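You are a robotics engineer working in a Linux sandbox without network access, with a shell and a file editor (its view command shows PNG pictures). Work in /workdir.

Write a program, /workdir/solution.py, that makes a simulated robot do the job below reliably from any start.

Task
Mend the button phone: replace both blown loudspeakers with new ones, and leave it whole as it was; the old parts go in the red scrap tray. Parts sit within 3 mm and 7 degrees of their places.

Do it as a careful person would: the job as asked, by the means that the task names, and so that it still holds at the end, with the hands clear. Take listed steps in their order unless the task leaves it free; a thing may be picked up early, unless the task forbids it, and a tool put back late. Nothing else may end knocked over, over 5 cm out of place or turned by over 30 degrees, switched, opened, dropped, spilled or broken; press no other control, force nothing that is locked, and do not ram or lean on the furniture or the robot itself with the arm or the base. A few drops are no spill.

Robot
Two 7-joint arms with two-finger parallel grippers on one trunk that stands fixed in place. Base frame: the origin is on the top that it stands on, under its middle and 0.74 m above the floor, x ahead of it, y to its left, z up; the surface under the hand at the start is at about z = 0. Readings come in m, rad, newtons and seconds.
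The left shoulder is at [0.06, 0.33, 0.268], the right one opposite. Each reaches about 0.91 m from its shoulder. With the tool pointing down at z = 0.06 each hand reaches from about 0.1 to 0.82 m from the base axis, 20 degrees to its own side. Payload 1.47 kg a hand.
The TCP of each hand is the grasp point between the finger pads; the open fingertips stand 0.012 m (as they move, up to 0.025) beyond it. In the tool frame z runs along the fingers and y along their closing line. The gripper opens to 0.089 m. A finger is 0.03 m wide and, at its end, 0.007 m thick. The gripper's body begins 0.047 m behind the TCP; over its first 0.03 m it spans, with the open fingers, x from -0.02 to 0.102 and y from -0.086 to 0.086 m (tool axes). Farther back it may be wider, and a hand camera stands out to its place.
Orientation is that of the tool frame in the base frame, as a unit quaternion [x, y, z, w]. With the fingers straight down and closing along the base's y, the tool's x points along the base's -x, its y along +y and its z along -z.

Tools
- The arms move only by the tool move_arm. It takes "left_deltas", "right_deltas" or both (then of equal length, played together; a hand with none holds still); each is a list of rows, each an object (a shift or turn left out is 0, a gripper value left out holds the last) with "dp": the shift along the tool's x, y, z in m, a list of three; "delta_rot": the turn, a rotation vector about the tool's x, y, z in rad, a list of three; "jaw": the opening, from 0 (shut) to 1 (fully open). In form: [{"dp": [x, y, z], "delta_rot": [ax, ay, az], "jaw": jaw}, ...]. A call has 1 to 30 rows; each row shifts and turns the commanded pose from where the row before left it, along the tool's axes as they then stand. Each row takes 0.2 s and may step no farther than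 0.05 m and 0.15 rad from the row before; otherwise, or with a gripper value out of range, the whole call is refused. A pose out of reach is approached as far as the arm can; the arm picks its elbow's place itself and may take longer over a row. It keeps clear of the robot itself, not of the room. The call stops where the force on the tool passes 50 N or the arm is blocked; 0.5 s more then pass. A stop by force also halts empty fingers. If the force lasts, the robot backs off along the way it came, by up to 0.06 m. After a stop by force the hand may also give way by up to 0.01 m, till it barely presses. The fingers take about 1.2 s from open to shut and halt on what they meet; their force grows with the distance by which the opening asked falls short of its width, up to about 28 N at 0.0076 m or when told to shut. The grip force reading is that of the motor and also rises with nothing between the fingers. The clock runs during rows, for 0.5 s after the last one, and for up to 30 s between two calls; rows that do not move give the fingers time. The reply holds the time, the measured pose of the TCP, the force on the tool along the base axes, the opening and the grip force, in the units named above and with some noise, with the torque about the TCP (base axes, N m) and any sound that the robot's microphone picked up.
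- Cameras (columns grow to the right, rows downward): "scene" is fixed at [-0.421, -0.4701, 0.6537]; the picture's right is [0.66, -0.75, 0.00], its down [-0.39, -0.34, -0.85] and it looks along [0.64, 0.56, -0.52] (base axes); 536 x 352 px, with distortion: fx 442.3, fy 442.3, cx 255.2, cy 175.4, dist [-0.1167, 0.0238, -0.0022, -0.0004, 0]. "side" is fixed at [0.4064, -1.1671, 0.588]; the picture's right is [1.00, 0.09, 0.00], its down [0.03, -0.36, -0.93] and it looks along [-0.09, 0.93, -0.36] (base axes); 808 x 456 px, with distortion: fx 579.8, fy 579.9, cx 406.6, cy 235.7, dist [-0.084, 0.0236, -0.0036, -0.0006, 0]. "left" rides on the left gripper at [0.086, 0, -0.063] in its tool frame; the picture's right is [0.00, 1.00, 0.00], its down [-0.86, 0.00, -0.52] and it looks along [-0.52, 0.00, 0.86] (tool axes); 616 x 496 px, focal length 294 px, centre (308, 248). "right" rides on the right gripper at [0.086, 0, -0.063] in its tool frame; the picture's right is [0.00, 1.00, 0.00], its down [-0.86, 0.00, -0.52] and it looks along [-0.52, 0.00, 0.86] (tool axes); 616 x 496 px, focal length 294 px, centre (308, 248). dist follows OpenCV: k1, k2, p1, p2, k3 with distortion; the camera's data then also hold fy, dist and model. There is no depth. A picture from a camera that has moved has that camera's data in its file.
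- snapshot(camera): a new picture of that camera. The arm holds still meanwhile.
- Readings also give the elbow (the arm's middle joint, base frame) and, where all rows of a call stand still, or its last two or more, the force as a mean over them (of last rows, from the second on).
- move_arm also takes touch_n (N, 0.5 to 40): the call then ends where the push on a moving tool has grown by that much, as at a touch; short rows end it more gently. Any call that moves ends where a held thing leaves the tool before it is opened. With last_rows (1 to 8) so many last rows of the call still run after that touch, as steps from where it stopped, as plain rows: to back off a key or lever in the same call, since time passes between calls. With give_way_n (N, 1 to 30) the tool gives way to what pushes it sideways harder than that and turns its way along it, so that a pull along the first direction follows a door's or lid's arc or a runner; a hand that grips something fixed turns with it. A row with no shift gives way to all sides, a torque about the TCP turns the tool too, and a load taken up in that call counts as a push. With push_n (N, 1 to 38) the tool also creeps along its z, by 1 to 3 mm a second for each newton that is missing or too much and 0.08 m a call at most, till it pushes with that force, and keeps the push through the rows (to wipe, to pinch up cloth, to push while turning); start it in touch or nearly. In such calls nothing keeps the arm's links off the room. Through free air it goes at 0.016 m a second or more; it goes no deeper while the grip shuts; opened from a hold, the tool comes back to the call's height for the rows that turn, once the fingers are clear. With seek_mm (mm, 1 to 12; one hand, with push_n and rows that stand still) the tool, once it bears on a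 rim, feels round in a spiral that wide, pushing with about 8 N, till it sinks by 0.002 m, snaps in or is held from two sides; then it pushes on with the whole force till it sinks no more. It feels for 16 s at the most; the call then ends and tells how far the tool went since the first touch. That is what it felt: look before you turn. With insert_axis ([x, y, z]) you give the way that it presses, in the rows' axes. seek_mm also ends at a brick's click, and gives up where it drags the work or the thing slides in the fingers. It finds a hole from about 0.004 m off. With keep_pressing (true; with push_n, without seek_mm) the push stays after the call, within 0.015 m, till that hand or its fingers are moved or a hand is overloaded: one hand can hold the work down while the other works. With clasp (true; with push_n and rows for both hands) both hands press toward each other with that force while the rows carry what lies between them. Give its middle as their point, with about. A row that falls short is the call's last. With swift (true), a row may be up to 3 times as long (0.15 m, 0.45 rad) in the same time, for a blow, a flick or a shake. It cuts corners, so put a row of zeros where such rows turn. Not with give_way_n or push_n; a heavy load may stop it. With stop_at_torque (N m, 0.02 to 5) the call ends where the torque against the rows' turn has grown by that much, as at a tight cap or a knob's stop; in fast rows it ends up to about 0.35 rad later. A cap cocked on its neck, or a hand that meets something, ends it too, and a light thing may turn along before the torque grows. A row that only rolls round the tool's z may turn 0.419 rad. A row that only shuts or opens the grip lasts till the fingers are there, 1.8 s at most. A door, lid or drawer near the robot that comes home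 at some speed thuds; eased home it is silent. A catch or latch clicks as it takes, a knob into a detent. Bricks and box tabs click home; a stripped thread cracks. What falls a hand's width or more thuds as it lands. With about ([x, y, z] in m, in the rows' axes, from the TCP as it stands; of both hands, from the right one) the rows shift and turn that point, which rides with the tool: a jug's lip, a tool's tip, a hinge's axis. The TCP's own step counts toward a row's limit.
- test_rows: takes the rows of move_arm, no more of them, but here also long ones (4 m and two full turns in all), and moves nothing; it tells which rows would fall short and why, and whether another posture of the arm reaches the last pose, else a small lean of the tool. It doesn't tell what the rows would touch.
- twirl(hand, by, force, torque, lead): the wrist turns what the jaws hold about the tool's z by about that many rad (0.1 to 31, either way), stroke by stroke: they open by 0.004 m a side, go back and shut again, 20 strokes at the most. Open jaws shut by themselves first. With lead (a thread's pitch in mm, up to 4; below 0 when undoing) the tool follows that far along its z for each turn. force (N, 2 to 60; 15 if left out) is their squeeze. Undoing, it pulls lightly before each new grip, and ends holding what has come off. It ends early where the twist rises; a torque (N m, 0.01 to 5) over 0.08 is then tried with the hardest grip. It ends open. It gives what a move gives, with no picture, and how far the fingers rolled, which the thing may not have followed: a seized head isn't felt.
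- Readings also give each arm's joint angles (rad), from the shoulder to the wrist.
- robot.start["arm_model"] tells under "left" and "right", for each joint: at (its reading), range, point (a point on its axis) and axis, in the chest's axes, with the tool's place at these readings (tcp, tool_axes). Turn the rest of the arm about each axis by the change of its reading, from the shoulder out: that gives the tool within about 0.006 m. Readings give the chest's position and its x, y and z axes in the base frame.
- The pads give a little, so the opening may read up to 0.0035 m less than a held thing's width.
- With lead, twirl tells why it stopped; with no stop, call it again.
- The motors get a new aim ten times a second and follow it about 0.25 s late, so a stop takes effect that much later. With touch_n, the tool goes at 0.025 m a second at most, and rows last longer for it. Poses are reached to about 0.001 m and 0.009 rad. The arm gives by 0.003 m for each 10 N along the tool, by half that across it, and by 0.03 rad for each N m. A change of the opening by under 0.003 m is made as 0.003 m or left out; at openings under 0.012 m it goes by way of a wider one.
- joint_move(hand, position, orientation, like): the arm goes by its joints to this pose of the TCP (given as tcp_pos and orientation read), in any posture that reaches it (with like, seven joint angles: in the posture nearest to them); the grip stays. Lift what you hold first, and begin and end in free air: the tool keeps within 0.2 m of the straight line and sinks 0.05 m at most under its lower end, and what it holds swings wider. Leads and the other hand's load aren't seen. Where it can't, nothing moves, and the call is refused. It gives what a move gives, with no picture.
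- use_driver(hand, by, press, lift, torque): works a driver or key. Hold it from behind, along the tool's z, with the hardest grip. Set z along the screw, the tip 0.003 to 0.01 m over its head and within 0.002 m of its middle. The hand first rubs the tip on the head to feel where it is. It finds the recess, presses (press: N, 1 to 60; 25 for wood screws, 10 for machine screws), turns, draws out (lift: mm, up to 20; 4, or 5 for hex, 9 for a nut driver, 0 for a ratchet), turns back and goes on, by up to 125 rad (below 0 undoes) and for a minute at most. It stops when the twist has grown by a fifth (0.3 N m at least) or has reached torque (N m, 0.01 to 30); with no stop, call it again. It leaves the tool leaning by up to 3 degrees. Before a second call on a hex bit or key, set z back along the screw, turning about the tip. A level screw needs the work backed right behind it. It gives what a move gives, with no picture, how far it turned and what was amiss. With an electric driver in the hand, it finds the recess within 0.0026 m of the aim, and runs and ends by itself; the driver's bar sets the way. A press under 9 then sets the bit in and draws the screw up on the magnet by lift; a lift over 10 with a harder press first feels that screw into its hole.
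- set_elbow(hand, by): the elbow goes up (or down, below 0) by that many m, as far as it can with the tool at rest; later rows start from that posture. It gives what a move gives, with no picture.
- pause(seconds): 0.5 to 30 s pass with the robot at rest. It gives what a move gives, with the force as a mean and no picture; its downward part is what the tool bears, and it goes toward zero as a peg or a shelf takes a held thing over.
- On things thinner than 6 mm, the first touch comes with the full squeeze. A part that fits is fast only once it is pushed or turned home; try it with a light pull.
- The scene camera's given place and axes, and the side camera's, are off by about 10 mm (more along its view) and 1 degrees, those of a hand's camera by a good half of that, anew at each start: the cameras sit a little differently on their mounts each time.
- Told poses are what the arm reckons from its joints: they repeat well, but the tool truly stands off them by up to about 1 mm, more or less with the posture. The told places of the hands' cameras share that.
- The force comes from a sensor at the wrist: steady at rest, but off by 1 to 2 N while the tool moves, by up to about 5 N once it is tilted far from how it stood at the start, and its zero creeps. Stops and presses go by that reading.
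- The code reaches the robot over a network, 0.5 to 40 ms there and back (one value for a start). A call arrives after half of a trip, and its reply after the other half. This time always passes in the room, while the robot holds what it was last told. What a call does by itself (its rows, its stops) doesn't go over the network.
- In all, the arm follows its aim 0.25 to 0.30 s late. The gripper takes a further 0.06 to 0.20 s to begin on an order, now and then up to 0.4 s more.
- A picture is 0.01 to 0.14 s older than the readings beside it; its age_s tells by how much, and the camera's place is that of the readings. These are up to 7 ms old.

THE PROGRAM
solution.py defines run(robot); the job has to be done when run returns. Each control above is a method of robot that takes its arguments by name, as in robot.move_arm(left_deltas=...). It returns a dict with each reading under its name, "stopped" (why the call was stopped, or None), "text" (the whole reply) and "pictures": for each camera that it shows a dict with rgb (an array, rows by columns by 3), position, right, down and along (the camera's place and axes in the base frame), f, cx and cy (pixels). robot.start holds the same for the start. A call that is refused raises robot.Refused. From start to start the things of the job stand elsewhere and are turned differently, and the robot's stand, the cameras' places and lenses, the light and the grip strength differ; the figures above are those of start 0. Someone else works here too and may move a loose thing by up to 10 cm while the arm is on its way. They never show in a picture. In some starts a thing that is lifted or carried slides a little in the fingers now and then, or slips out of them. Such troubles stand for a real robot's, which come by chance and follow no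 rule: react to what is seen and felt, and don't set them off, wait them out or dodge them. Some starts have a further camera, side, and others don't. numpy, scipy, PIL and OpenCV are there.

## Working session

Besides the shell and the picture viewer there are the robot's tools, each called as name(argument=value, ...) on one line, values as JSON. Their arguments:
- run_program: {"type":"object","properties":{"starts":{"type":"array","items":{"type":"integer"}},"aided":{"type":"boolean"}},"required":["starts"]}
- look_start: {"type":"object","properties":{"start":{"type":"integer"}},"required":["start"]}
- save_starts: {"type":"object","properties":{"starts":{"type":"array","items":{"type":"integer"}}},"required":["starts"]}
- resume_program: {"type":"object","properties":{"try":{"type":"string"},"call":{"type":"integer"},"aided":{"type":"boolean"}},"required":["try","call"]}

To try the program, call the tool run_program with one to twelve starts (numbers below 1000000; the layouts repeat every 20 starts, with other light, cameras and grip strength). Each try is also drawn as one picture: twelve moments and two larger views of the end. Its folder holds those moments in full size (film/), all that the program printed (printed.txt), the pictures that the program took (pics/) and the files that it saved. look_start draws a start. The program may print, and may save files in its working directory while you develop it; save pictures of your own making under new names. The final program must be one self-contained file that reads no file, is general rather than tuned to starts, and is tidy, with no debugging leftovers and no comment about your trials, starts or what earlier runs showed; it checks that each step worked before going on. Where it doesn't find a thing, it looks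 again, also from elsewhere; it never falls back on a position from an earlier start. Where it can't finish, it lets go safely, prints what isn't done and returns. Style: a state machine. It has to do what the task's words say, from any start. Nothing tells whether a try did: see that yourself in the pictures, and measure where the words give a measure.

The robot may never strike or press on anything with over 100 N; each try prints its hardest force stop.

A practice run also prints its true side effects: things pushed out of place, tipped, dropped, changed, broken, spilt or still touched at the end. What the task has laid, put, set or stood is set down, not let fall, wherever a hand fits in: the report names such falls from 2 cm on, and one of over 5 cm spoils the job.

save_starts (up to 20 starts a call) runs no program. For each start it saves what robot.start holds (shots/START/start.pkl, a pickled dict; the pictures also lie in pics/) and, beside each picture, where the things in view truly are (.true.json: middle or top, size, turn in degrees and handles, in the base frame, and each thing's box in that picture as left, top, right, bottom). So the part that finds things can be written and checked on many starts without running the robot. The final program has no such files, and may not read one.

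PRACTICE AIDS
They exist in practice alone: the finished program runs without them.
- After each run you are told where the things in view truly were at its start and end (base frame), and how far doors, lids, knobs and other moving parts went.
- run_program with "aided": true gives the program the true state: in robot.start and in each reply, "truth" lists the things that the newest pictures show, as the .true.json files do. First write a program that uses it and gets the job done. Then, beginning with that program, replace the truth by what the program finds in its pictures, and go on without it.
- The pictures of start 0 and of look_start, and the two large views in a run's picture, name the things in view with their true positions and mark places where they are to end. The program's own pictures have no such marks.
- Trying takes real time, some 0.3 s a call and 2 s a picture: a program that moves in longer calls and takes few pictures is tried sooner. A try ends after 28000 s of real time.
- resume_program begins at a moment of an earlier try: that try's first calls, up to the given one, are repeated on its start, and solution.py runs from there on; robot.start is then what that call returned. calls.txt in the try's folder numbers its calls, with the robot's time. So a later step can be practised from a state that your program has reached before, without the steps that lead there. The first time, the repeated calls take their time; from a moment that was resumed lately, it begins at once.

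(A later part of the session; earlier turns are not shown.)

```bash
cd /workdir && ls && cat mk.sh && wc -l src/* && cat src/g_job.py
```

```text
crop.py
dev_hooks.py
dv.py
e1.py
e10.py
e11.py
e12.py
e13.py
e2.py
e3.py
e4.py
e5.py
e6.py
e7.py
e8.py
e9.py
ed.py
exp1.py
exp2.py
lib0.py
mk.sh
mont.py
old
pics
runs
shots
sl.sh
sl2.sh
solution.py
src
start0
tmp
truth.py
#!/bin/sh
cd /workdir
python - "$@" <<'P'
import glob,sys
s='\n\n'.join(open(f).read().rstrip('\n')+'\n' for f in sorted(glob.glob('src/[a-z]_*.py')))
for extra in sys.argv[1:]: s+=open(extra).read()
open('solution.py','w').write(s); compile(s,'solution.py','exec'); print(len(s.split('\n')),'lines')
P
  152 src/a_geom.py
  125 src/b_view.py
   88 src/c_fit.py
  280 src/d_models.py
  227 src/e_arm.py
   73 src/f_bench.py
  866 src/g_job.py
 1811 total
# ---------------------------------------------------------------- the job

ASIDE, SCRAP, HOME, CHECK = "lay aside", "scrap", "fit", "check"
HOVER = 0.105                   # height of the TCP at which the fingers are above all parts
CARRY = 0.048                   # height of the underside of a carried part
CLOSED_TOP, TRAY_FLOOR, TRAY_WALL = 0.0457, 0.004, 0.004
GROUNDS = (0, 0.008, 0.016, 0.028, 0.042)   # bench, spares board, jig, circuit board, inner cover
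LOOKOUTS = ((0.29, 0.18), (0.38, 0.05), (0.24, 0.02), (0.36, 0.32))     # on either side
LOOKOUT_HEIGHT = 0.45
PATIENCE = 11                   # troubles with one part before the job is given up
PRESSES = (24, 32, 40)          # forces with which a cover is pressed, one after the other
# A loudspeaker is gripped with this pitch of the tool, and this far off the middle of the fingers.
GRIP_STYLES = ((0, 0), (0, 0.008), (0, -0.008), (0.25, 0), (-0.25, 0))
FACE_DOWN_STYLES = ((-0.25, 0.006),)
TIPPING = 0.9                   # from below this tilt a loudspeaker falls onto its back
PITCH_RANGE = (-0.4, 1.15)      # of the tool, within which the hand stays clear of the bench
# Offsets at which a part is offered to its place, the smallest first.
PROBES = 0.0008 * np.array(sorted(
    [(0, 0)] + [(x, y) for x in range(-3, 4) for y in range(-2, 3) if x * x + 2 * y * y < 10],
    key=lambda offset: np.hypot(offset[0], 1.2 * offset[1])))
# The ground under the fingertips when they stand open around a loudspeaker.
FINGERPRINTS = np.vstack([rectangle((-0.016, 0.016), span, 0.002)
                          for span in ((0.017, 0.027), (-0.027, -0.017))])
DETOURS = [distance * toward(bearing)
           for distance in (0.04, 0.08) for bearing in np.radians(np.arange(0, 360, 45))]


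@dataclass(frozen=True)
class Kind:
    """How a kind of part is gripped and fitted."""
    model: Model
    sunk: float             # its top in the phone, below the top of the closed phone
    bite: float             # how far the fingertips reach below its top
    rim: float              # how much too high it may stand when it misses its place
    slack: float            # how much too high it may stand when it has found its place
    handles: tuple = (0,)   # where along its length it can be gripped, the best first
    catch: float = None     # where it is pressed to snap in, below its top
    back: Model = None      # how it looks when it has fallen on its face


COVER = Kind(BACK_COVER, sunk=0.0, bite=0.011, rim=0.011, slack=0.003,
             handles=(0, 0.035, -0.035), catch=0.0)
INNER = Kind(INNER_COVER, sunk=0.0036, bite=0.0085, rim=0.01, slack=0.0028,
             handles=(SEAT, -SEAT), catch=0.011)
CELL = Kind(BATTERY, sunk=0.0038, bite=0.007, rim=0.011, slack=0.0013,
            handles=(0, 0.015, -0.015), back=BATTERY_BACK)
NEW = Kind(NEW_SPEAKER, sunk=0.0077, bite=0.0058, rim=0.0031, slack=0.0011)
BLOWN = replace(NEW, model=BLOWN_SPEAKER)


@dataclass(eq=False)
class Part:
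    name: str
    kind: Kind
    home: np.ndarray        # its place in the phone
    pose: np.ndarray        # where it was last seen or put
    troubles: int = 0
    face_down: bool = False     # its pose is then that of its back

    @property
    def model(self):
        return self.kind.back if self.face_down else self.kind.model

    @property
    def at_home(self):
        return gap(self.pose, self.home)[0] < 0.004

    def seated(self, slack):
        """Whether it lies in its place, at most slack too high at any point."""
        off = inverse(self.home) @ self.pose
        rise = off[2, 3] + max(tilt_of(off) - 0.01, 0) * self.model.length
        return np.linalg.norm(off[:2, 3]) < 0.0015 and rise < slack


@dataclass
class Step:
    goal: str
    part: Part
    arm: Arm
    failed: list = field(default_factory=list)      # grips that came to nothing
    stumbles: int = 0                               # places at which the part touched down too high


class Job:
    """The state machine.  Each state is a method that returns the next state."""

    def __init__(self, robot):
        self.robot = robot
        self.arms = [Arm(robot, "left"), Arm(robot, "right")]
        self.main = self.arm = None     # the arm that works on the phone; the one now at work
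        self.phone = self.tray = self.bench = None
        self.parts, self.steps, self.troubles = [], [], 0
        self.in_hand = None             # pose of the held part in the tool frame
        self.tried = []                 # places at which something was set down, or was to be
        self.view = None

    def run(self):
        state = self.survey
        while state:
            try:
                state = state()
            except (Trouble, self.robot.Refused) as trouble:
                print(f"trouble: {trouble}")
                state = self.after_trouble()

    @property
    def step(self):
        return self.steps[0]

    @property
    def part(self):
        return self.step.part

    # ------------------------------------------------------------ states

    def survey(self):
        """Finds the phone, the tray and the new loudspeakers from above."""
        self.arm, views, speakers = None, [], []
        for arm in self.arms:
            arm.rise(HIGH)
        for arm in sorted(self.arms, key=lambda arm: arm.sign * arm.aim[1, 3]):
            self.go_to_lookout(arm, LOOKOUTS[0])
        for lookout in LOOKOUTS:
            for arm in self.arms:
                if lookout != LOOKOUTS[0]:
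                    self.take_over(arm)
                    self.go_to_lookout(arm, lookout)
                for view in arm.looks_past_fingers():
                    views.append(view)
                    if self.phone is None:
                        self.phone = first(BACK_COVER.find(view, view.camera, 0.45, [CLOSED_TOP]))
                    if self.tray is None:
                        self.tray = first(TRAY.find(view, view.camera, 0.45, [TRAY.height]))
                    if len(speakers) < 2:
                        speakers = list(distinct(speakers + spare_speakers(view), 0.035))
            if self.phone is not None and self.tray is not None and len(speakers) >= 2:
                self.main = self.arms[0] if self.phone[1, 3] > 0 else self.arms[1]
                return partial(self.plan, views, speakers[:2])
        raise Trouble("the phone, the tray or a new loudspeaker is not to be seen")

    def plan(self, views, speakers):
        """Measures the phone, maps the bench, and lists the steps."""
        self.bench = Bench(views, self.phone)
        self.take_over(self.main)
        self.phone = self.calibrate(BACK_COVER, at_height(self.phone, CLOSED_TOP))
        self.bench = Bench(views, self.phone)       # anew, now that the camera is measured

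        def part(name, kind, along=0.0, pose=None):
            home = self.phone @ frame((along, 0, -kind.sunk))
            return Part(name, kind, home, home if pose is None else pose)

        layers = [part("back cover", COVER), part("battery", CELL), part("inner cover", INNER)]
        blown = [part("blown loudspeaker", BLOWN, along) for along in (SEAT, -SEAT)]
        new = [part("new loudspeaker", NEW, along, pose)
               for along, pose in zip((SEAT, -SEAT), speakers)]
        self.parts = layers + blown + new
        stages = (ASIDE, layers), (SCRAP, blown), (HOME, new + layers[::-1])
        self.steps = [Step(goal, part, self.main) for goal, parts in stages for part in parts]
        return self.locate

    def locate(self):
        """Looks at the part from close above, and seeks it if it has gone."""
        step, part = self.step, self.part
        self.take_over(step.arm)
        if part.troubles > 2:
            self.arm.swing(self.arm.handy)
        self.arm.unbend()
        for gauge in sorted(self.parts[:3], key=lambda gauge: self.arm.stretch(gauge.pose)):
            if not self.arm.calibrated and gauge is not part:
                with suppress(Trouble):
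                    self.calibrate(gauge.model, gauge.pose)
        for _ in range(5):
            above = first(pose for pose in self.grips() if self.can_grip(pose))
            if above is None:
                return self.change_hands
            expected = part.pose
            step.failed.append(above)
            self.hover(expected, heading_and_lean(above))
            seen = self.recognise(part, self.view)
            if seen is None:
                part.pose = self.seek(part)
                continue
            step.failed.pop()
            part.pose = seen
            if part.face_down and step.goal != ASIDE:
                self.steps.insert(0, Step(ASIDE, part, self.arm))
                raise Trouble(f"the {part.name} lies face down")
            if self.goal_is_met():
                return self.next_step
            if step.goal == CHECK:
                step.goal = HOME
                raise Trouble(f"the {part.name} has been knocked out of its place")
            if apart(seen, expected) < 0.025 and seen[:3, 2] @ expected[:3, 2] > 0.95:
                return self.grip
        raise Trouble(f"the {part.name} is not where it seemed to be")

    def change_hands(self):
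        """Leaves to the other arm what this one cannot reach."""
        step, other = self.step, self.other(self.arm)
        if step.goal in (HOME, CHECK):
            self.steps.insert(0, Step(ASIDE, step.part, other))
        else:
            step.arm = other
            if self.in_hand is not None:
                self.steps.insert(0, Step(ASIDE, step.part, self.arm))
        raise Trouble(f"the {self.arm.side} hand cannot {step.goal} the {step.part.name}")

    def grip(self):
        """Takes the part and lifts it."""
        part, arm = self.part, self.arm
        grip = first(pose for pose in self.grips(self.view) if self.can_grip(pose))
        if grip is None:
            return self.change_hands
        if part.troubles:
            arm.lower_elbow()
        self.step.failed.append(grip)
        arm.move(at_height(grip, max(HOVER, grip[2, 3] + 0.03)),
                 shifted(grip, (part.kind.bite + 0.014) * UP), opening=part.model.width + 0.012)
        if arm.feel(grip, force=4, step=0.003):
            least_bite = -0.002 if part.kind is BLOWN or tilt_of(part.pose) > 0.2 else 0.0015
            if part.kind.bite - (arm.pose[2, 3] - grip[2, 3]) < least_bite:
                raise Trouble(f"the fingers met something beside the {part.name}")
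            arm.move(shifted(arm.aim, 0.001 * UP))
        arm.set_opening(0)
        if not self.fingers_on(part):
            arm.set_opening(part.model.width + 0.012)
            raise Trouble(f"the fingers missed the {part.name}")
        self.step.failed.pop()
        self.in_hand = self.centred(part, inverse(arm.pose) @ part.pose)
        arm.move(shifted(arm.aim, 0.016 * UP), step=0.004)
        self.lift()
        return self.deliver

    def deliver(self):
        return {ASIDE: self.lay_aside, SCRAP: self.scrap, HOME: self.insert}[self.step.goal]

    def lay_aside(self):
        part = self.part
        self.arm.unbend()
        place = first(pose for pose in self.free_places()
                      if (not part.face_down or self.way_to_turn(pose)) and self.can_put(pose))
        if place is None:
            raise Trouble(f"there is no room for the {part.name}")
        self.carry(place)
        self.look_at_grip()
        self.set_down(place)
        return self.turn_over if part.face_down else self.next_step

    def turn_over(self):
        """Turns a part that lies face down by two quarter turns; in between it stands on end."""
        part, arm = self.part, self.arm
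        poses = self.way_to_turn(part.pose)
        if poses is None:
            raise Trouble(f"the {part.name} cannot be turned where it lies")
        arm.travel(*self.route(poses[0]), opening=part.model.width + 0.012)
        for start, end in (poses[:2], poses[2:]):
            arm.move(start, step=0.02)
            arm.set_opening(0)
            self.in_hand = inverse(start) @ part.pose
            self.check_grip()
            arm.move(shifted(start, 0.04 * UP), shifted(end, 0.04 * UP), shifted(end, 0.005 * UP),
                     step=0.02)
            arm.feel(shifted(end, -0.006 * UP))
            self.check_grip()
            arm.set_opening(part.model.width + 0.012)
            part.pose, self.in_hand = end @ self.in_hand, None
        part.pose = self.fallen(part.pose)
        arm.rise(HOVER)
        return self.locate

    def scrap(self):
        """Sets the part down in the tray, and sees that it lies there."""
        self.arm.unbend()
        tray_is_found = False
        for _ in range(5):
            place = first(pose for pose in self.tray_places() if self.can_put(pose))
            if place is None:
                return self.change_hands
            if tray_is_found:
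                self.set_down(place)
                if not lies_in_tray(self.arm.look(), place):
                    raise Trouble(f"the {self.part.name} does not lie in the tray")
                return self.next_step
            self.carry(place)
            tray_is_found = self.find_tray() < 0.02
        raise Trouble("the tray is not where it seemed to be")

    def insert(self):
        """Lowers the part into its place by feel, and lets go."""
        part, arm = self.part, self.arm
        home = self.turned_for_reach(part.home) if part.model.round else part.home
        self.check_squareness()
        self.carry(home)
        for count, offset in enumerate(PROBES):
            if count % 6 == 0:
                self.look_at_grip()
                self.check_squareness()
                if part.model.round:
                    self.feel_depth(home)
            target = home @ frame((*offset, 0)) @ inverse(self.in_hand)
            clear = shifted(target, (part.kind.rim + 0.002) * UP)
            arm.move(clear, step=0.01)
            met = arm.feel(shifted(target, -0.004 * UP))
            self.check_grip()
            if met and (arm.pose @ self.in_hand)[2, 3] - home[2, 3] < part.kind.slack:
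                part.pose = part.home
                self.let_go()
                return self.inspect if part.kind.catch is None else self.press
            arm.move(clear, step=0.01)
        raise Trouble(f"the {part.name} does not go into its place")
< truncated lines 362-631 >
...nd) and self.hand_fits(start)):
                yield (start, standing @ inverse(lying) @ start,
                       standing @ inverse(lying @ quarter @ quarter) @ end, end)

    def way_to_turn(self, place):
        return first(poses for poses in self.quarter_turns(place)
                     if self.arm.reaches(*self.route(poses[0]), *poses[1:]))

    def turned_for_reach(self, place):
        """Of a place and its half turn, the one that suits the arm better."""
        def strain(pose):
            tool = self.holding_pose(pose)
            twist, cramp = abs(self.arm.twist(tool)), max(0.18 - self.arm.stretch(tool), 0)
            return twist > WRIST_RANGE, twist + 400 * cramp

        return min((place, place @ HALF_TURN), key=strain)

    def free_places(self):
        """Places on the bare bench for the held part, the handiest first."""
        model, bench = self.part.model, self.bench
        taken = np.zeros(bench.SHAPE, bool)
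        for pose, thing in [(self.tray, TRAY)] + [(part.pose, part.model) for part in self.parts
                                                  if part is not self.part]:
            taken |= within(pose, thing.size, bench.points, 0.02 if thing.round else 0.01)
        rated, handle = [], self.handle()
        users = [step.arm for step in self.steps if step.part is self.part]
        for turn in np.pi / 4 * np.arange(-2, 3):
            yaw = yaw_of(self.phone) + turn
            points = bench.bare_places(model, handle, yaw, taken)
            hand = apply(flat(0, 0, 0, yaw), (handle, 0, 0)) + points
            room = bench.room_at(hand)
            fair = (room > 0.09) & (hand[:, 0] > 0.05)
            for arm in self.arms:
                distance = np.linalg.norm(hand[:, :2] - arm.shoulder, axis=1)
                fair &= (distance > CRAMPED) & ((distance < 0.65) | (arm not in users))
            cost = np.linalg.norm(points[:, :2] - self.phone[:2, 3], axis=1) + 0.06 * abs(turn)
            halfway = (hand[:, :2] + self.phone[:2, 3]) / 2 - self.main.shoulder
            cost += 2 * np.maximum(CRAMPED - np.linalg.norm(halfway, axis=1), 0)
            cost += 1.5 * np.maximum(0.12 - room, 0)
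            for tried in self.tried:
                cost += 0.1 * (np.linalg.norm(points[:, :2] - tried[:2, 3], axis=1) < 0.05)
            rated += [(c, *point[:2], yaw) for c, point in zip(cost[fair], points[fair])]
        places = (flat(x, y, model.height, yaw) for _, x, y, yaw in sorted(rated))
        if model.round:
            places = map(self.turned_for_reach, places)
        if self.part.face_down:
            places = islice(places, 0, None, 15)
            places = (place for place in places if any(self.quarter_turns(place)))
        places = (place for place in places if self.hand_fits(self.holding_pose(place)))
        return sorted(islice(distinct(places, 0.04), 16),
                      key=lambda place: not self.is_clear([self.holding_pose(place)], 0.015))

    def hand_fits(self, tool):
        return self.bench.room_for_hand(tool) > 0.015 and not self.comes_down_on_things(tool)

    def comes_down_on_things(self, tool):
        """Whether a leaning hand, or the wrist behind it, would meet the phone or the tray."""
        points, margin = apply(tool, HAND), 0.1 * np.sin(lean_of(tool)) ** 2
        return any(within(pose, size, points[points[:, 2] < top + margin], margin / 2).any()
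                   for pose, size, top in ((self.phone, JIG, CLOSED_TOP),
                                           (self.tray, TRAY.size, TRAY.height)))

    def tray_places(self):
        """Places on the tray's floor for the held loudspeaker; near and roomy ones come first."""
        model, rated = self.part.model, []
        floor = at_height(self.tray, TRAY_FLOOR + model.height)
        walls = np.array(TRAY.size[:2]) / 2 - TRAY_WALL
        for x, y, turn in product(range(-4, 5), range(-3, 4), range(4)):
            place = self.turned_for_reach(floor @ flat(0.008 * x, 0.007 * y, 0, turn * np.pi / 4))
            tool = self.holding_pose(place)
            prints = apply(tool @ frame((0, 0, fingertip(model.width))), FINGERPRINTS)
            room = (walls - abs(apply(inverse(floor), prints)[:, :2])).min()
            for other in self.twins(self.part):
                from_fingers = np.linalg.norm(prints[:, :2] - other[:2, 3], axis=1).min()
                room = min(room, from_fingers - model.width / 2, apart(place, other) - model.width)
            cost = self.arm.stretch(place) + 0.01 * abs(self.arm.twist(tool))
            cost += 0.05 * sum(apart(place, tried) < 0.01 for tried in self.tried)
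            if room > 0.005:
                rated.append((cost + 10 * max(0.012 - room, 0), place))
        return [place for _, place in sorted(rated, key=lambda pair: pair[0])][:100]

    # ------------------------------------------------------------ looking and feeling

    def calibrate(self, model, spot):
        """Measures how the camera sits on the hand by views of a level part; returns its pose."""
        arm, views, poses = self.arm, [], []
        heading = min((yaw_of(spot), yaw_of(spot) + np.pi),
                      key=lambda heading: abs(wrap(heading - arm.azimuth(spot))))
        inward = np.copysign(1.1, wrap(heading - arm.azimuth(spot)))
        for along, roll, pitch in ((0, 0, 0), (0, inward, 0), (0, inward, 0.45), (0, -inward, 0),
                                   (0.03, 0, 0), (-0.03, 0, 0)):
            target = hand_pose(spot[:3, 3], heading + roll, (0, pitch, 0))
            target = target @ frame((along, 0, -0.075))
            if abs(arm.twist(target)) > WRIST_RANGE or not self.can_grip(target):
                continue
            arm.travel(*self.route(target), opening=FULL_OPENING, rest=1)
            view = arm.look()
            near = [flat(0, 0, 0, yaw_of(spot) + turn) for turn in (-0.07, 0, 0.07)]
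            heights = [spot[2, 3] + 0.007 * step for step in range(-2, 3)]
            pose = first(model.find(view, spot, 0.05, heights, near))
            if pose is not None:
                views.append(view)
                poses.append(pose)
                spot = flat(*pose[:2, 3], spot[2, 3], yaw_of(pose))
        if len(views) < 4:
            raise Trouble("the camera could not be measured")
        arm.calibrated = True
        return levelled(fit_mount(model, spot, views, poses))

    def recognise(self, part, view, span=0.13):
        """The part's pose if the view shows it within span of where it was, or None."""
        if part.kind is BLOWN and part.at_home and not part.troubles:
            return part.home
        model, from_afar = part.kind.model, view.camera[2, 3] > 0.25
        tops = [ground + model.height for ground in GROUNDS]
        found = [] if part.kind is BLOWN else model.confirm(view, [part.pose])
        found = found or model.find(view, part.pose, span, tops[::3] if from_afar else tops)
        part.face_down = bool(part.kind.back and part.troubles and not found)
        if part.face_down:
            found = part.model.find(view, part.pose, span, tops[:3])
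        elif part.kind is BLOWN:
            found = [view.along_sight(pose, self.fallen(view.along_sight(pose, tops[3]))[2, 3])
                     for pose in found]
        elif part.kind is NEW:
            found = [view.settled(pose, tops) for pose in found
                     if not from_afar or amid_bench(view, pose) or self.over_jig(pose)]
            if part.troubles:
                tumbled = [pose for pose in TUMBLED_SPEAKER.find(view, part.pose, span)
                           if not self.over_jig(pose)]      # whose bolts look alike
                found = list(distinct(tumbled + found, 0.015))
        twins = self.twins(part)
        found = [pose for pose in found if self.bench.room_at(pose[None, :3, 3]) > 0
                 and all(apart(view.along_sight(pose, twin[2, 3]), twin) > 0.015 for twin in twins)]
        return min(found, key=lambda pose: apart(pose, part.pose), default=None)

    def twins(self, part):
        """The poses of the other parts of its kind."""
        return [other.pose for other in self.parts if other.kind is part.kind and other is not part]

    def over_jig(self, pose):
        return any(within(self.phone, size, pose[:3, 3]) for size in JIG_PIECES)

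    def fallen(self, pose):
        """Where the part would lie if it fell straight down from this pose."""
        on_phone = within(self.phone, BACK_COVER.size, pose[:3, 3])
        return at_height(levelled(pose), GROUNDS[3 if on_phone else 0] + self.part.model.height)

    def overviews(self):
        """Yields views from above: first from over the hand's place, then from the lookouts."""
        arm = self.arm
        for height in (0.2, 0.33):
            above = at_height(arm.aim, height)
            if arm.reaches(above):
                arm.move(above, rest=1)
                yield arm.look()
        for x, y in LOOKOUTS:
            for side in (1, -1):
                with suppress(self.robot.Refused):
                    self.go_to_lookout(arm, (x, side * min(y, 0.15)))
                    yield arm.look()

    def seek(self, part):
        for view in self.overviews():
            pose = self.recognise(part, view, 0.25 if part.kind is BLOWN else 0.6)
            if pose is not None:
                return pose
        raise Trouble(f"the {part.name} is not to be seen")

    def find_tray(self):
        """Looks where the tray stands now, with what lies in it; returns how far it has shifted."""
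        for view in chain([self.arm.look()], self.overviews()):
            pose = first(TRAY.find(view, self.tray, 0.15))
            if pose is not None:
                distance = apart(pose, self.tray)
                for part in self.parts:
                    if distance > 0.02 and within(self.tray, TRAY.size, part.pose[:3, 3]):
                        part.pose = shifted(part.pose, (pose - self.tray)[:3, 3])
                self.tray = pose
                return distance
        raise Trouble("the tray is not to be seen")

    def goal_is_met(self):
        """Whether the part, as it has just been seen, needs no handling in this step."""
        goal, part = self.step.goal, self.part
        if goal == SCRAP:
            return lies_in_tray(self.view, part.pose)
        if goal == ASIDE and self.arm is self.main and not part.face_down:
            return tilt_of(part.pose) < 0.05 and abs(part.pose[2, 3] - part.model.height) < 0.003
        return goal == CHECK and part.seated(0.0015)

    def lies_at_home(self, slack):
        """Looks whether the part is seated in its place."""
        part = self.part
        self.hover(part.home, (heading_and_lean(self.arm.aim)[0], (0, 0, 0)))
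        pose = first(part.model.confirm(self.view, [part.home]))
        if pose is not None:
            part.pose = self.view.settled(pose, [part.home[2, 3]]) if part.model.round else pose
        return pose is not None and part.seated(slack)

    def fingers_on(self, part):
        thinnest = part.model.height if part.kind is BLOWN else part.model.width
        return thinnest - 0.004 < self.arm.opening < part.model.width + 0.004

    def check_grip(self):
        if not self.fingers_on(self.part):
            raise Trouble(f"the {self.part.name} has slipped out")

    def check_squareness(self):
        if lean_of(self.in_hand) > 0.15 or self.depth_of_bite() < 0.003:
            raise Trouble(f"the {self.part.name} sits badly between the fingers")

    @staticmethod
    def centred(part, in_hand):
        """The pose in the hand after the fingers have squared the part between them."""
        held = UPSIDE_DOWN @ in_hand
        pitch = np.arctan2(held[0, 2], held[2, 2])
        turn = 0 if part.model.round or held[0, 0] > 0 else np.pi
        return UPSIDE_DOWN @ frame((held[0, 3], 0, held[2, 3]), (0, pitch, 0)) @ flat(0, 0, 0, turn)

    def handle(self):
        """Where along its length the held part is gripped."""
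        return apply(inverse(self.in_hand), (0, 0, fingertip(self.arm.opening)))[0]

    def depth_of_bite(self):
        return fingertip(self.arm.opening) - apply(self.in_hand, (self.handle(), 0, 0))[2]

    def feel_depth(self, home):
        """Sets the held loudspeaker on the ring around its seat, which tells how deep it hangs."""
        arm = self.arm
        target = home @ frame((0, 0.003, self.part.kind.rim)) @ inverse(self.in_hand)
        arm.move(shifted(target, 0.004 * UP), step=0.01)
        met = arm.feel(shifted(target, -0.006 * UP))
        self.check_grip()
        if not met:
            raise Trouble(f"the {self.part.name} does not meet the ring around its seat")
        sight = (self.in_hand - arm.mount)[:3, 3]
        self.in_hand = shifted(self.in_hand, sight * (arm.pose - target)[2, 3] / sight[2])
        arm.move(shifted(arm.aim, 0.002 * UP))

    def look_at_grip(self):
        """Measures how the held part sits between the fingers."""
        if self.part.kind is BLOWN or lean_of(self.in_hand) > TIPPING:
            return
        model, view = self.part.model, self.arm.look()
        held = view.tool @ self.in_hand
        pose = first(model.confirm(view, [held], GRIPPED, shown=0.8))
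        if pose is None:
            handle = frame((self.handle(), 0, 0))
            guesses = [held @ handle @ frame((x, 0, z), (0, pitch, 0)) @ inverse(handle)
                       for x in np.arange(-0.009, 0.01, 0.003) for z in (0, -0.003)
                       for pitch in (0, -0.15, 0.15)]
            pose = first(model.confirm(view, guesses, GRIPPED, shown=0.7))
        if pose is not None:
            self.in_hand = inverse(view.tool) @ pose


def righting(held):
    """The tool's pitch that tips a held loudspeaker toward its back, and the tilt then left."""
    tilt = np.arctan2(held[0, 2], -held[2, 2])
    if tilt < -2.2:
        tilt += 2 * np.pi
    pitch = np.clip(tilt - 0.7 * np.sign(tilt), *PITCH_RANGE) if abs(tilt) > TIPPING else 0
    return pitch, abs(tilt - pitch)


def on_same_ground(view, foot, points):
    """Whether the points lie on the bare patch on which a loudspeaker stands."""
    around = view.shows(bare_patches, foot + circle(0.024))
    return view.shows(bare_patches, points) == 1 + np.bincount(around, minlength=2)[1:].argmax()


def lies_in_tray(view, pose):
    """Whether the view shows something at this pose, with the tray's red around it."""
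    inside, around = (view.shows(is_red, apply(pose, circle(radius))).mean()
                      for radius in (0.004, 0.02))
    return inside < 0.7 and around > 0.5


def spare_speakers(view):
    """The new loudspeakers that a view from high above shows on the bench or the spares board."""
    poses = NEW_SPEAKER.find(view, view.camera, 0.45, [NEW_SPEAKER.height])
    return [view.along_sight(pose, NEW_SPEAKER.height + GROUNDS[1] / 2)
            for pose in poses if amid_bench(view, pose)]


def run(robot):
    Job(robot).run()
```

```bash
cd /workdir && sed -n 298,575p src/g_job.py
```

```text
                if part.model.round:
                    self.feel_depth(home)
            target = home @ frame((*offset, 0)) @ inverse(self.in_hand)
            clear = shifted(target, (part.kind.rim + 0.002) * UP)
            arm.move(clear, step=0.01)
            met = arm.feel(shifted(target, -0.004 * UP))
            self.check_grip()
            if met and (arm.pose @ self.in_hand)[2, 3] - home[2, 3] < part.kind.slack:
                part.pose = part.home
                self.let_go()
                return self.inspect if part.kind.catch is None else self.press
            arm.move(clear, step=0.01)
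        raise Trouble(f"the {part.name} does not go into its place")

    def press(self):
        """Presses a cover in its middle with the fingertips till it snaps in."""
        part, arm = self.part, self.arm
        if not self.lies_at_home(part.kind.slack):
            raise Trouble(f"the {part.name} lies askew on the phone")
        down = hand_pose(part.home[:3, 3], heading_and_lean(arm.aim)[0])
        down = shifted(down, (fingertip(0.02) - part.kind.catch) * UP)
        arm.move(shifted(down, 0.03 * UP), shifted(down, 0.007 * UP), opening=0.02, rest=3)
        for force in PRESSES:
            arm.feel(shifted(down, -0.02 * UP), force, step=0.0008)
            snapped = arm.heard("snap")
            if snapped:
                break
        with suppress(Trouble):     # the relief of the fingers can be mistaken for a slip
            arm.move(shifted(down, 0.02 * UP), step=0.01)
        return self.inspect if snapped else partial(self.inspect, slack=0.0006)

    def inspect(self, slack=0.0015):
        if not self.lies_at_home(slack):
            raise Trouble(f"the {self.part.name} is not home")
        return self.next_step

    def next_step(self):
        step = self.steps.pop(0)
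        print(f"done: {step.goal} the {step.part.name}")
        return self.locate if self.steps else self.withdraw

    def after_trouble(self):
        counter = self.part if self.steps else self
        counter.troubles += 1
        if counter.troubles > PATIENCE:
            return self.give_up
        return self.recover if self.steps else self.survey

    def recover(self):
        """Takes the step up again.

        A part that did not get into its place is first laid aside to be gripped
        anew, and the loose parts that it may have knocked are checked.
        """
        part = self.part
        if self.in_hand is not None:
            part.pose = self.arm.pose @ self.in_hand
            if self.step.goal == HOME:
                beneath = {INNER: NEW, COVER: CELL}.get(part.kind)
                self.steps[:0] = [Step(ASIDE, part, self.arm)] + [
                    Step(CHECK, other, self.arm) for other in self.parts if other.kind is beneath]
            if self.fingers_on(part):
                self.lift()
                return self.deliver
            self.in_hand = None
            part.pose = self.fallen(part.pose)
        self.arm.rise(HOVER)
        return self.locate

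    def give_up(self):
        """Tells what is left, and sets down what is held."""
        for step in self.steps:
            print(f"NOT DONE: {step.goal} the {step.part.name}")
        if not self.steps:
            print("NOT DONE: the phone was not opened")
        if self.in_hand is not None:
            with suppress(Trouble, self.robot.Refused):
                self.arm.feel(self.raised(self.arm.aim, -0.005), step=0.002)
            with suppress(Trouble, self.robot.Refused):
                self.let_go()
        return self.withdraw

    def withdraw(self):
        with suppress(Trouble, self.robot.Refused):
            if self.arm:
                self.arm.rise(0.25)
        return None

    # ------------------------------------------------------------ moving about

    def other(self, arm):
        return self.arms[arm is self.arms[0]]

    def go_to_lookout(self, arm, lookout):
        arm.swing(overlook(lookout[0], arm.sign * lookout[1], LOOKOUT_HEIGHT))

    def take_over(self, arm):
        """Gives this arm the bench; the other one waits high up on its own side."""
        if arm is self.arm:
            return
        idle = self.other(arm)
        busy = [pose for pose in (self.phone, self.tray) if pose is not None]
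        for azimuth, radius in ((0, 0.3), (0.3, 0.35), (0.6, 0.38)):
            azimuth *= idle.sign
            spot = idle.shoulder + radius * toward(azimuth)[:2]
            rest = hand_pose((*spot, HIGH), azimuth - idle.sign * 2.3)
            if all(apart(rest, pose) > 0.33 for pose in busy):
                break
        idle.swing(rest, shoulder=0.3)      # which turns its bulge away from the bench
        self.arm = arm
        arm.swing(arm.handy)

    def route(self, target):
        """The way to a pose: first up, then across, around or over tall things, then down."""
        height = max(self.arm.aim[2, 3], target[2, 3], HOVER if self.in_hand is None else 0)
        start, end = at_height(self.arm.aim, height), at_height(target, height)
        if height >= HIGH - 0.01:
            return start, end, target
        straight = self.arm.path([end], 0.04, 0.4)[0]
        ways = [[end]] + [[shifted(straight[len(straight) // 2], shift), end] for shift in DETOURS]
        way = first(way for give in (0.005, 0.015, 0.03)
                    for way in ways if self.is_clear(way, give))
        return start, *(way or [at_height(start, HIGH), at_height(end, HIGH)]), target

    def is_clear(self, way, give):
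        """Whether the hand keeps off tall things and its shoulder about as well as at the ends."""
        poses = self.arm.path(way, 0.03, 0.3)[0]
        rooms = ([self.bench.room_for_hand(pose) - 0.015 for pose in poses],
                 [self.arm.stretch(pose) - CRAMPED for pose in poses])
        return min(rooms[0]) > -0.04 and all(min(room) > min(room[0], room[-1], 0) - give
                                             for room in rooms)

    def hover(self, pose, attitude):
        """Looks at a pose from close above, with this heading and lean of the tool."""
        above = hand_pose(pose[:3, 3], *attitude) @ frame((0, 0, -0.07))
        above = at_height(above, max(above[2, 3], 0.09))
        self.arm.travel(*self.route(above), opening=0.07, rest=1)
        self.view = self.arm.look()

    def holding_pose(self, place):
        """The tool's pose at which the held part stands at this place, or will tip over there."""
        model, held = self.part.model, self.in_hand
        if model.round:
            tool = hand_pose((0, 0, 0), yaw_of(place), (0, righting(held)[0], 0))
            tool = shifted(tool, place[:3, 3] - model.middle(tool @ held))
        elif lean_of(held) > 0.15:
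            tool = levelled(place) @ inverse(levelled(UPSIDE_DOWN @ held)) @ UPSIDE_DOWN
        else:
            tool = levelled(place) @ inverse(held)
        return self.raised(tool, place[2, 3] - model.height)

    def raised(self, tool, height):
        """The tool's pose moved up or down till the part and the fingers end at this height."""
        model, held = self.part.model, tool @ self.in_hand
        depth = (model.height * abs(held[2, 2]) + model.length * np.sin(tilt_of(held))) / 2
        corners = apply(tool, [(x, 0, fingertip(model.width)) for x in (-0.015, 0.015)])
        return shifted(tool, (height - min(model.middle(held)[2] - depth, *corners[:, 2])) * UP)

    def lift(self):
        self.arm.move(self.raised(self.arm.aim, CARRY), step=0.03, rest=1)
        self.check_grip()

    def carry(self, place):
        above = self.raised(self.holding_pose(place), CARRY)
        self.arm.travel(*self.route(above), step=0.03, rest=1)
        if self.part.troubles:
            self.arm.lower_elbow()
        self.check_grip()

    def set_down(self, place):
        """Lowers the held part till it stands, and lets go.

        A part that touches down too high at several places hangs crooked, and is let settle.
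        """
        arm, target = self.arm, self.holding_pose(place)
        self.tried.append(place)
        self.carry(place)
        met = (arm.feel(shifted(target, 0.004 * UP), force=4, step=0.004)
               or arm.feel(shifted(target, -0.012 * UP)))
        self.check_grip()
        leeway = (0.01 if self.part.model.round else 0.005) + 0.008 * self.step.stumbles
        if not met or arm.pose[2, 3] - target[2, 3] > leeway:
            self.step.stumbles += 1
            raise Trouble(f"the {self.part.name} found no level ground to stand on")
        self.part.pose = place
        self.let_go()

    def let_go(self):
        self.arm.move(shifted(self.arm.aim, 0.0005 * UP))
        self.arm.set_opening(min(self.arm.opening + 0.012, FULL_OPENING))
        self.in_hand = None
        self.arm.rise(HOVER)

    # ------------------------------------------------------------ choosing poses

    def grips(self, view=None):
        """Tool poses for gripping the part, the most promising first."""
        part = self.part
        if part.at_home and tilt_of(part.pose) < 0.15 or not part.model.round:
            return self.grips_across()
        return self.grips_around(view)

    def grips_across(self):
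        """Grips across the part's width; the tool leans with it, or else less than it."""
        part, kind = self.part, self.part.kind
        tilted = tilt_of(part.pose) > 0.05
        pose = part.pose if tilted else levelled(part.pose)
        slope = turn_of(inverse(levelled(pose)) @ pose)
        for ease in (0, 0.5, 1) if tilted else (0,):
            depth = kind.bite + ease * abs(slope[0]) * part.model.width / 2
            for handle in np.roll(kind.handles, -len(self.step.failed)):
                grip = (pose @ frame((handle, 0, -depth), -ease * slope) @ UPSIDE_DOWN
                        @ frame((0, 0, -fingertip(part.model.width))))
                yield from sorted((grip, grip @ HALF_TURN), key=lambda p: abs(self.arm.twist(p)))

    def grips_around(self, view):
        """Grips on a loudspeaker from all sides; one that leans is gripped as deep as can be."""
        part, tilt = self.part, tilt_of(self.part.pose)
        deeper = np.interp(tilt, (0.15, 0.4, 1.0, 1.4, np.pi), (0, 0.0045, 0.0045, 0.0025, 0))
        spot = part.model.middle(part.pose) - (part.kind.bite - part.model.height / 2 + deeper) * UP
        headings = np.arctan2(*part.pose[1::-1, 2]) + np.radians(np.arange(0, 360, 15))
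        grips = [hand_pose(spot + 0.005 * abs(pitch) * UP, heading, (0, pitch, 0))
                 @ frame((offset, 0, -fingertip(part.model.width)))
                 for pitch, offset in (FACE_DOWN_STYLES if tilt > 2.2 else GRIP_STYLES)
                 for heading in headings]
        grips = [grip for grip in grips if abs(self.arm.twist(grip)) < WRIST_RANGE]
        return self.varied(sorted(grips, key=lambda grip: self.awkwardness(grip, view)))

    def awkwardness(self, grip, view):
        """How badly a grip on a loudspeaker suits the arm, the things around it and its tilt."""
        part, arm = self.part, self.arm
        middle = part.model.middle(part.pose)
        tips = apply(grip, (0, 0, fingertip(part.model.width)))
        outward = (tips[:2] - arm.shoulder) @ (grip[:2, 3] - tips[:2]) > 0
        cost = 0.15 * abs(arm.twist(grip) - arm.twist(arm.aim))
        cost += (4 if outward else 8) * lean_of(grip) + 60 * np.linalg.norm(tips[:2] - middle[:2])
        cost += (max(0.02 - self.bench.room_for_hand(grip), 0) / 0.04) ** 2
        cost += 10 * self.comes_down_on_things(grip)
        cost += 20 * max(righting(inverse(grip) @ part.pose)[1] - TIPPING, 0)
        for distance, angle in (gap(grip, failed) for failed in self.step.failed):
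            cost += (angle < 0.4) * (2 if distance < 0.006 else 1)
        if np.sin(tilt_of(part.pose)) > 0.2:
            toward_camera, toward_finger = grip[:3, :2].T @ part.pose[:3, 2]
            cost += 6 * abs(toward_finger) - (2 * toward_camera if view is None else 0)
        elif view is not None:
            foot = middle - part.model.height / 2 * UP
            prints = apply(flat(*tips[:2], foot[2], heading_and_lean(grip)[0]), FINGERPRINTS)
            cost += 8 * np.sqrt(1 - on_same_ground(view, foot, prints).mean())
        return cost

    @staticmethod
    def varied(poses):
        """The first few poses that differ well from each other."""
        kept = []
        for pose in poses:
            if all(gap(pose, other)[1] > 0.6 or abs(pose[2, 0] - other[2, 0]) > 0.1
                   for other in kept):
                kept.append(pose)
        return kept[:16]

    def can_grip(self, grip):
        return self.bench.room_for_hand(grip) > -0.06 and self.arm.reaches(*self.route(grip))

    def can_put(self, place):
        target = self.holding_pose(place)
        return self.arm.reaches(*self.route(self.raised(target, CARRY)), target,
                                at_height(target, HOVER + 0.01))

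    def quarter_turns(self, place):
        """Yields the ways to turn the part over here, as tool poses before and after each turn."""
        model, reach = self.part.model, max(self.part.kind.handles)
        quarter = frame(turn=(0, -np.pi / 2, 0))
        for heading in (yaw_of(place), yaw_of(place) + np.pi):
            lying = flat(*place[:2, 3], model.height / 2, heading)
            standing = at_height(lying, model.length / 2) @ quarter
            corners = apply(at_height(lying, 0.0015), [(0.007 + x, 0, 0) for x in (reach, -reach)])
            start, end = (hand_pose(corner, heading, (0, pitch, 0))
                          @ frame((np.copysign(0.015, pitch), 0, -fingertip(model.width)))
```

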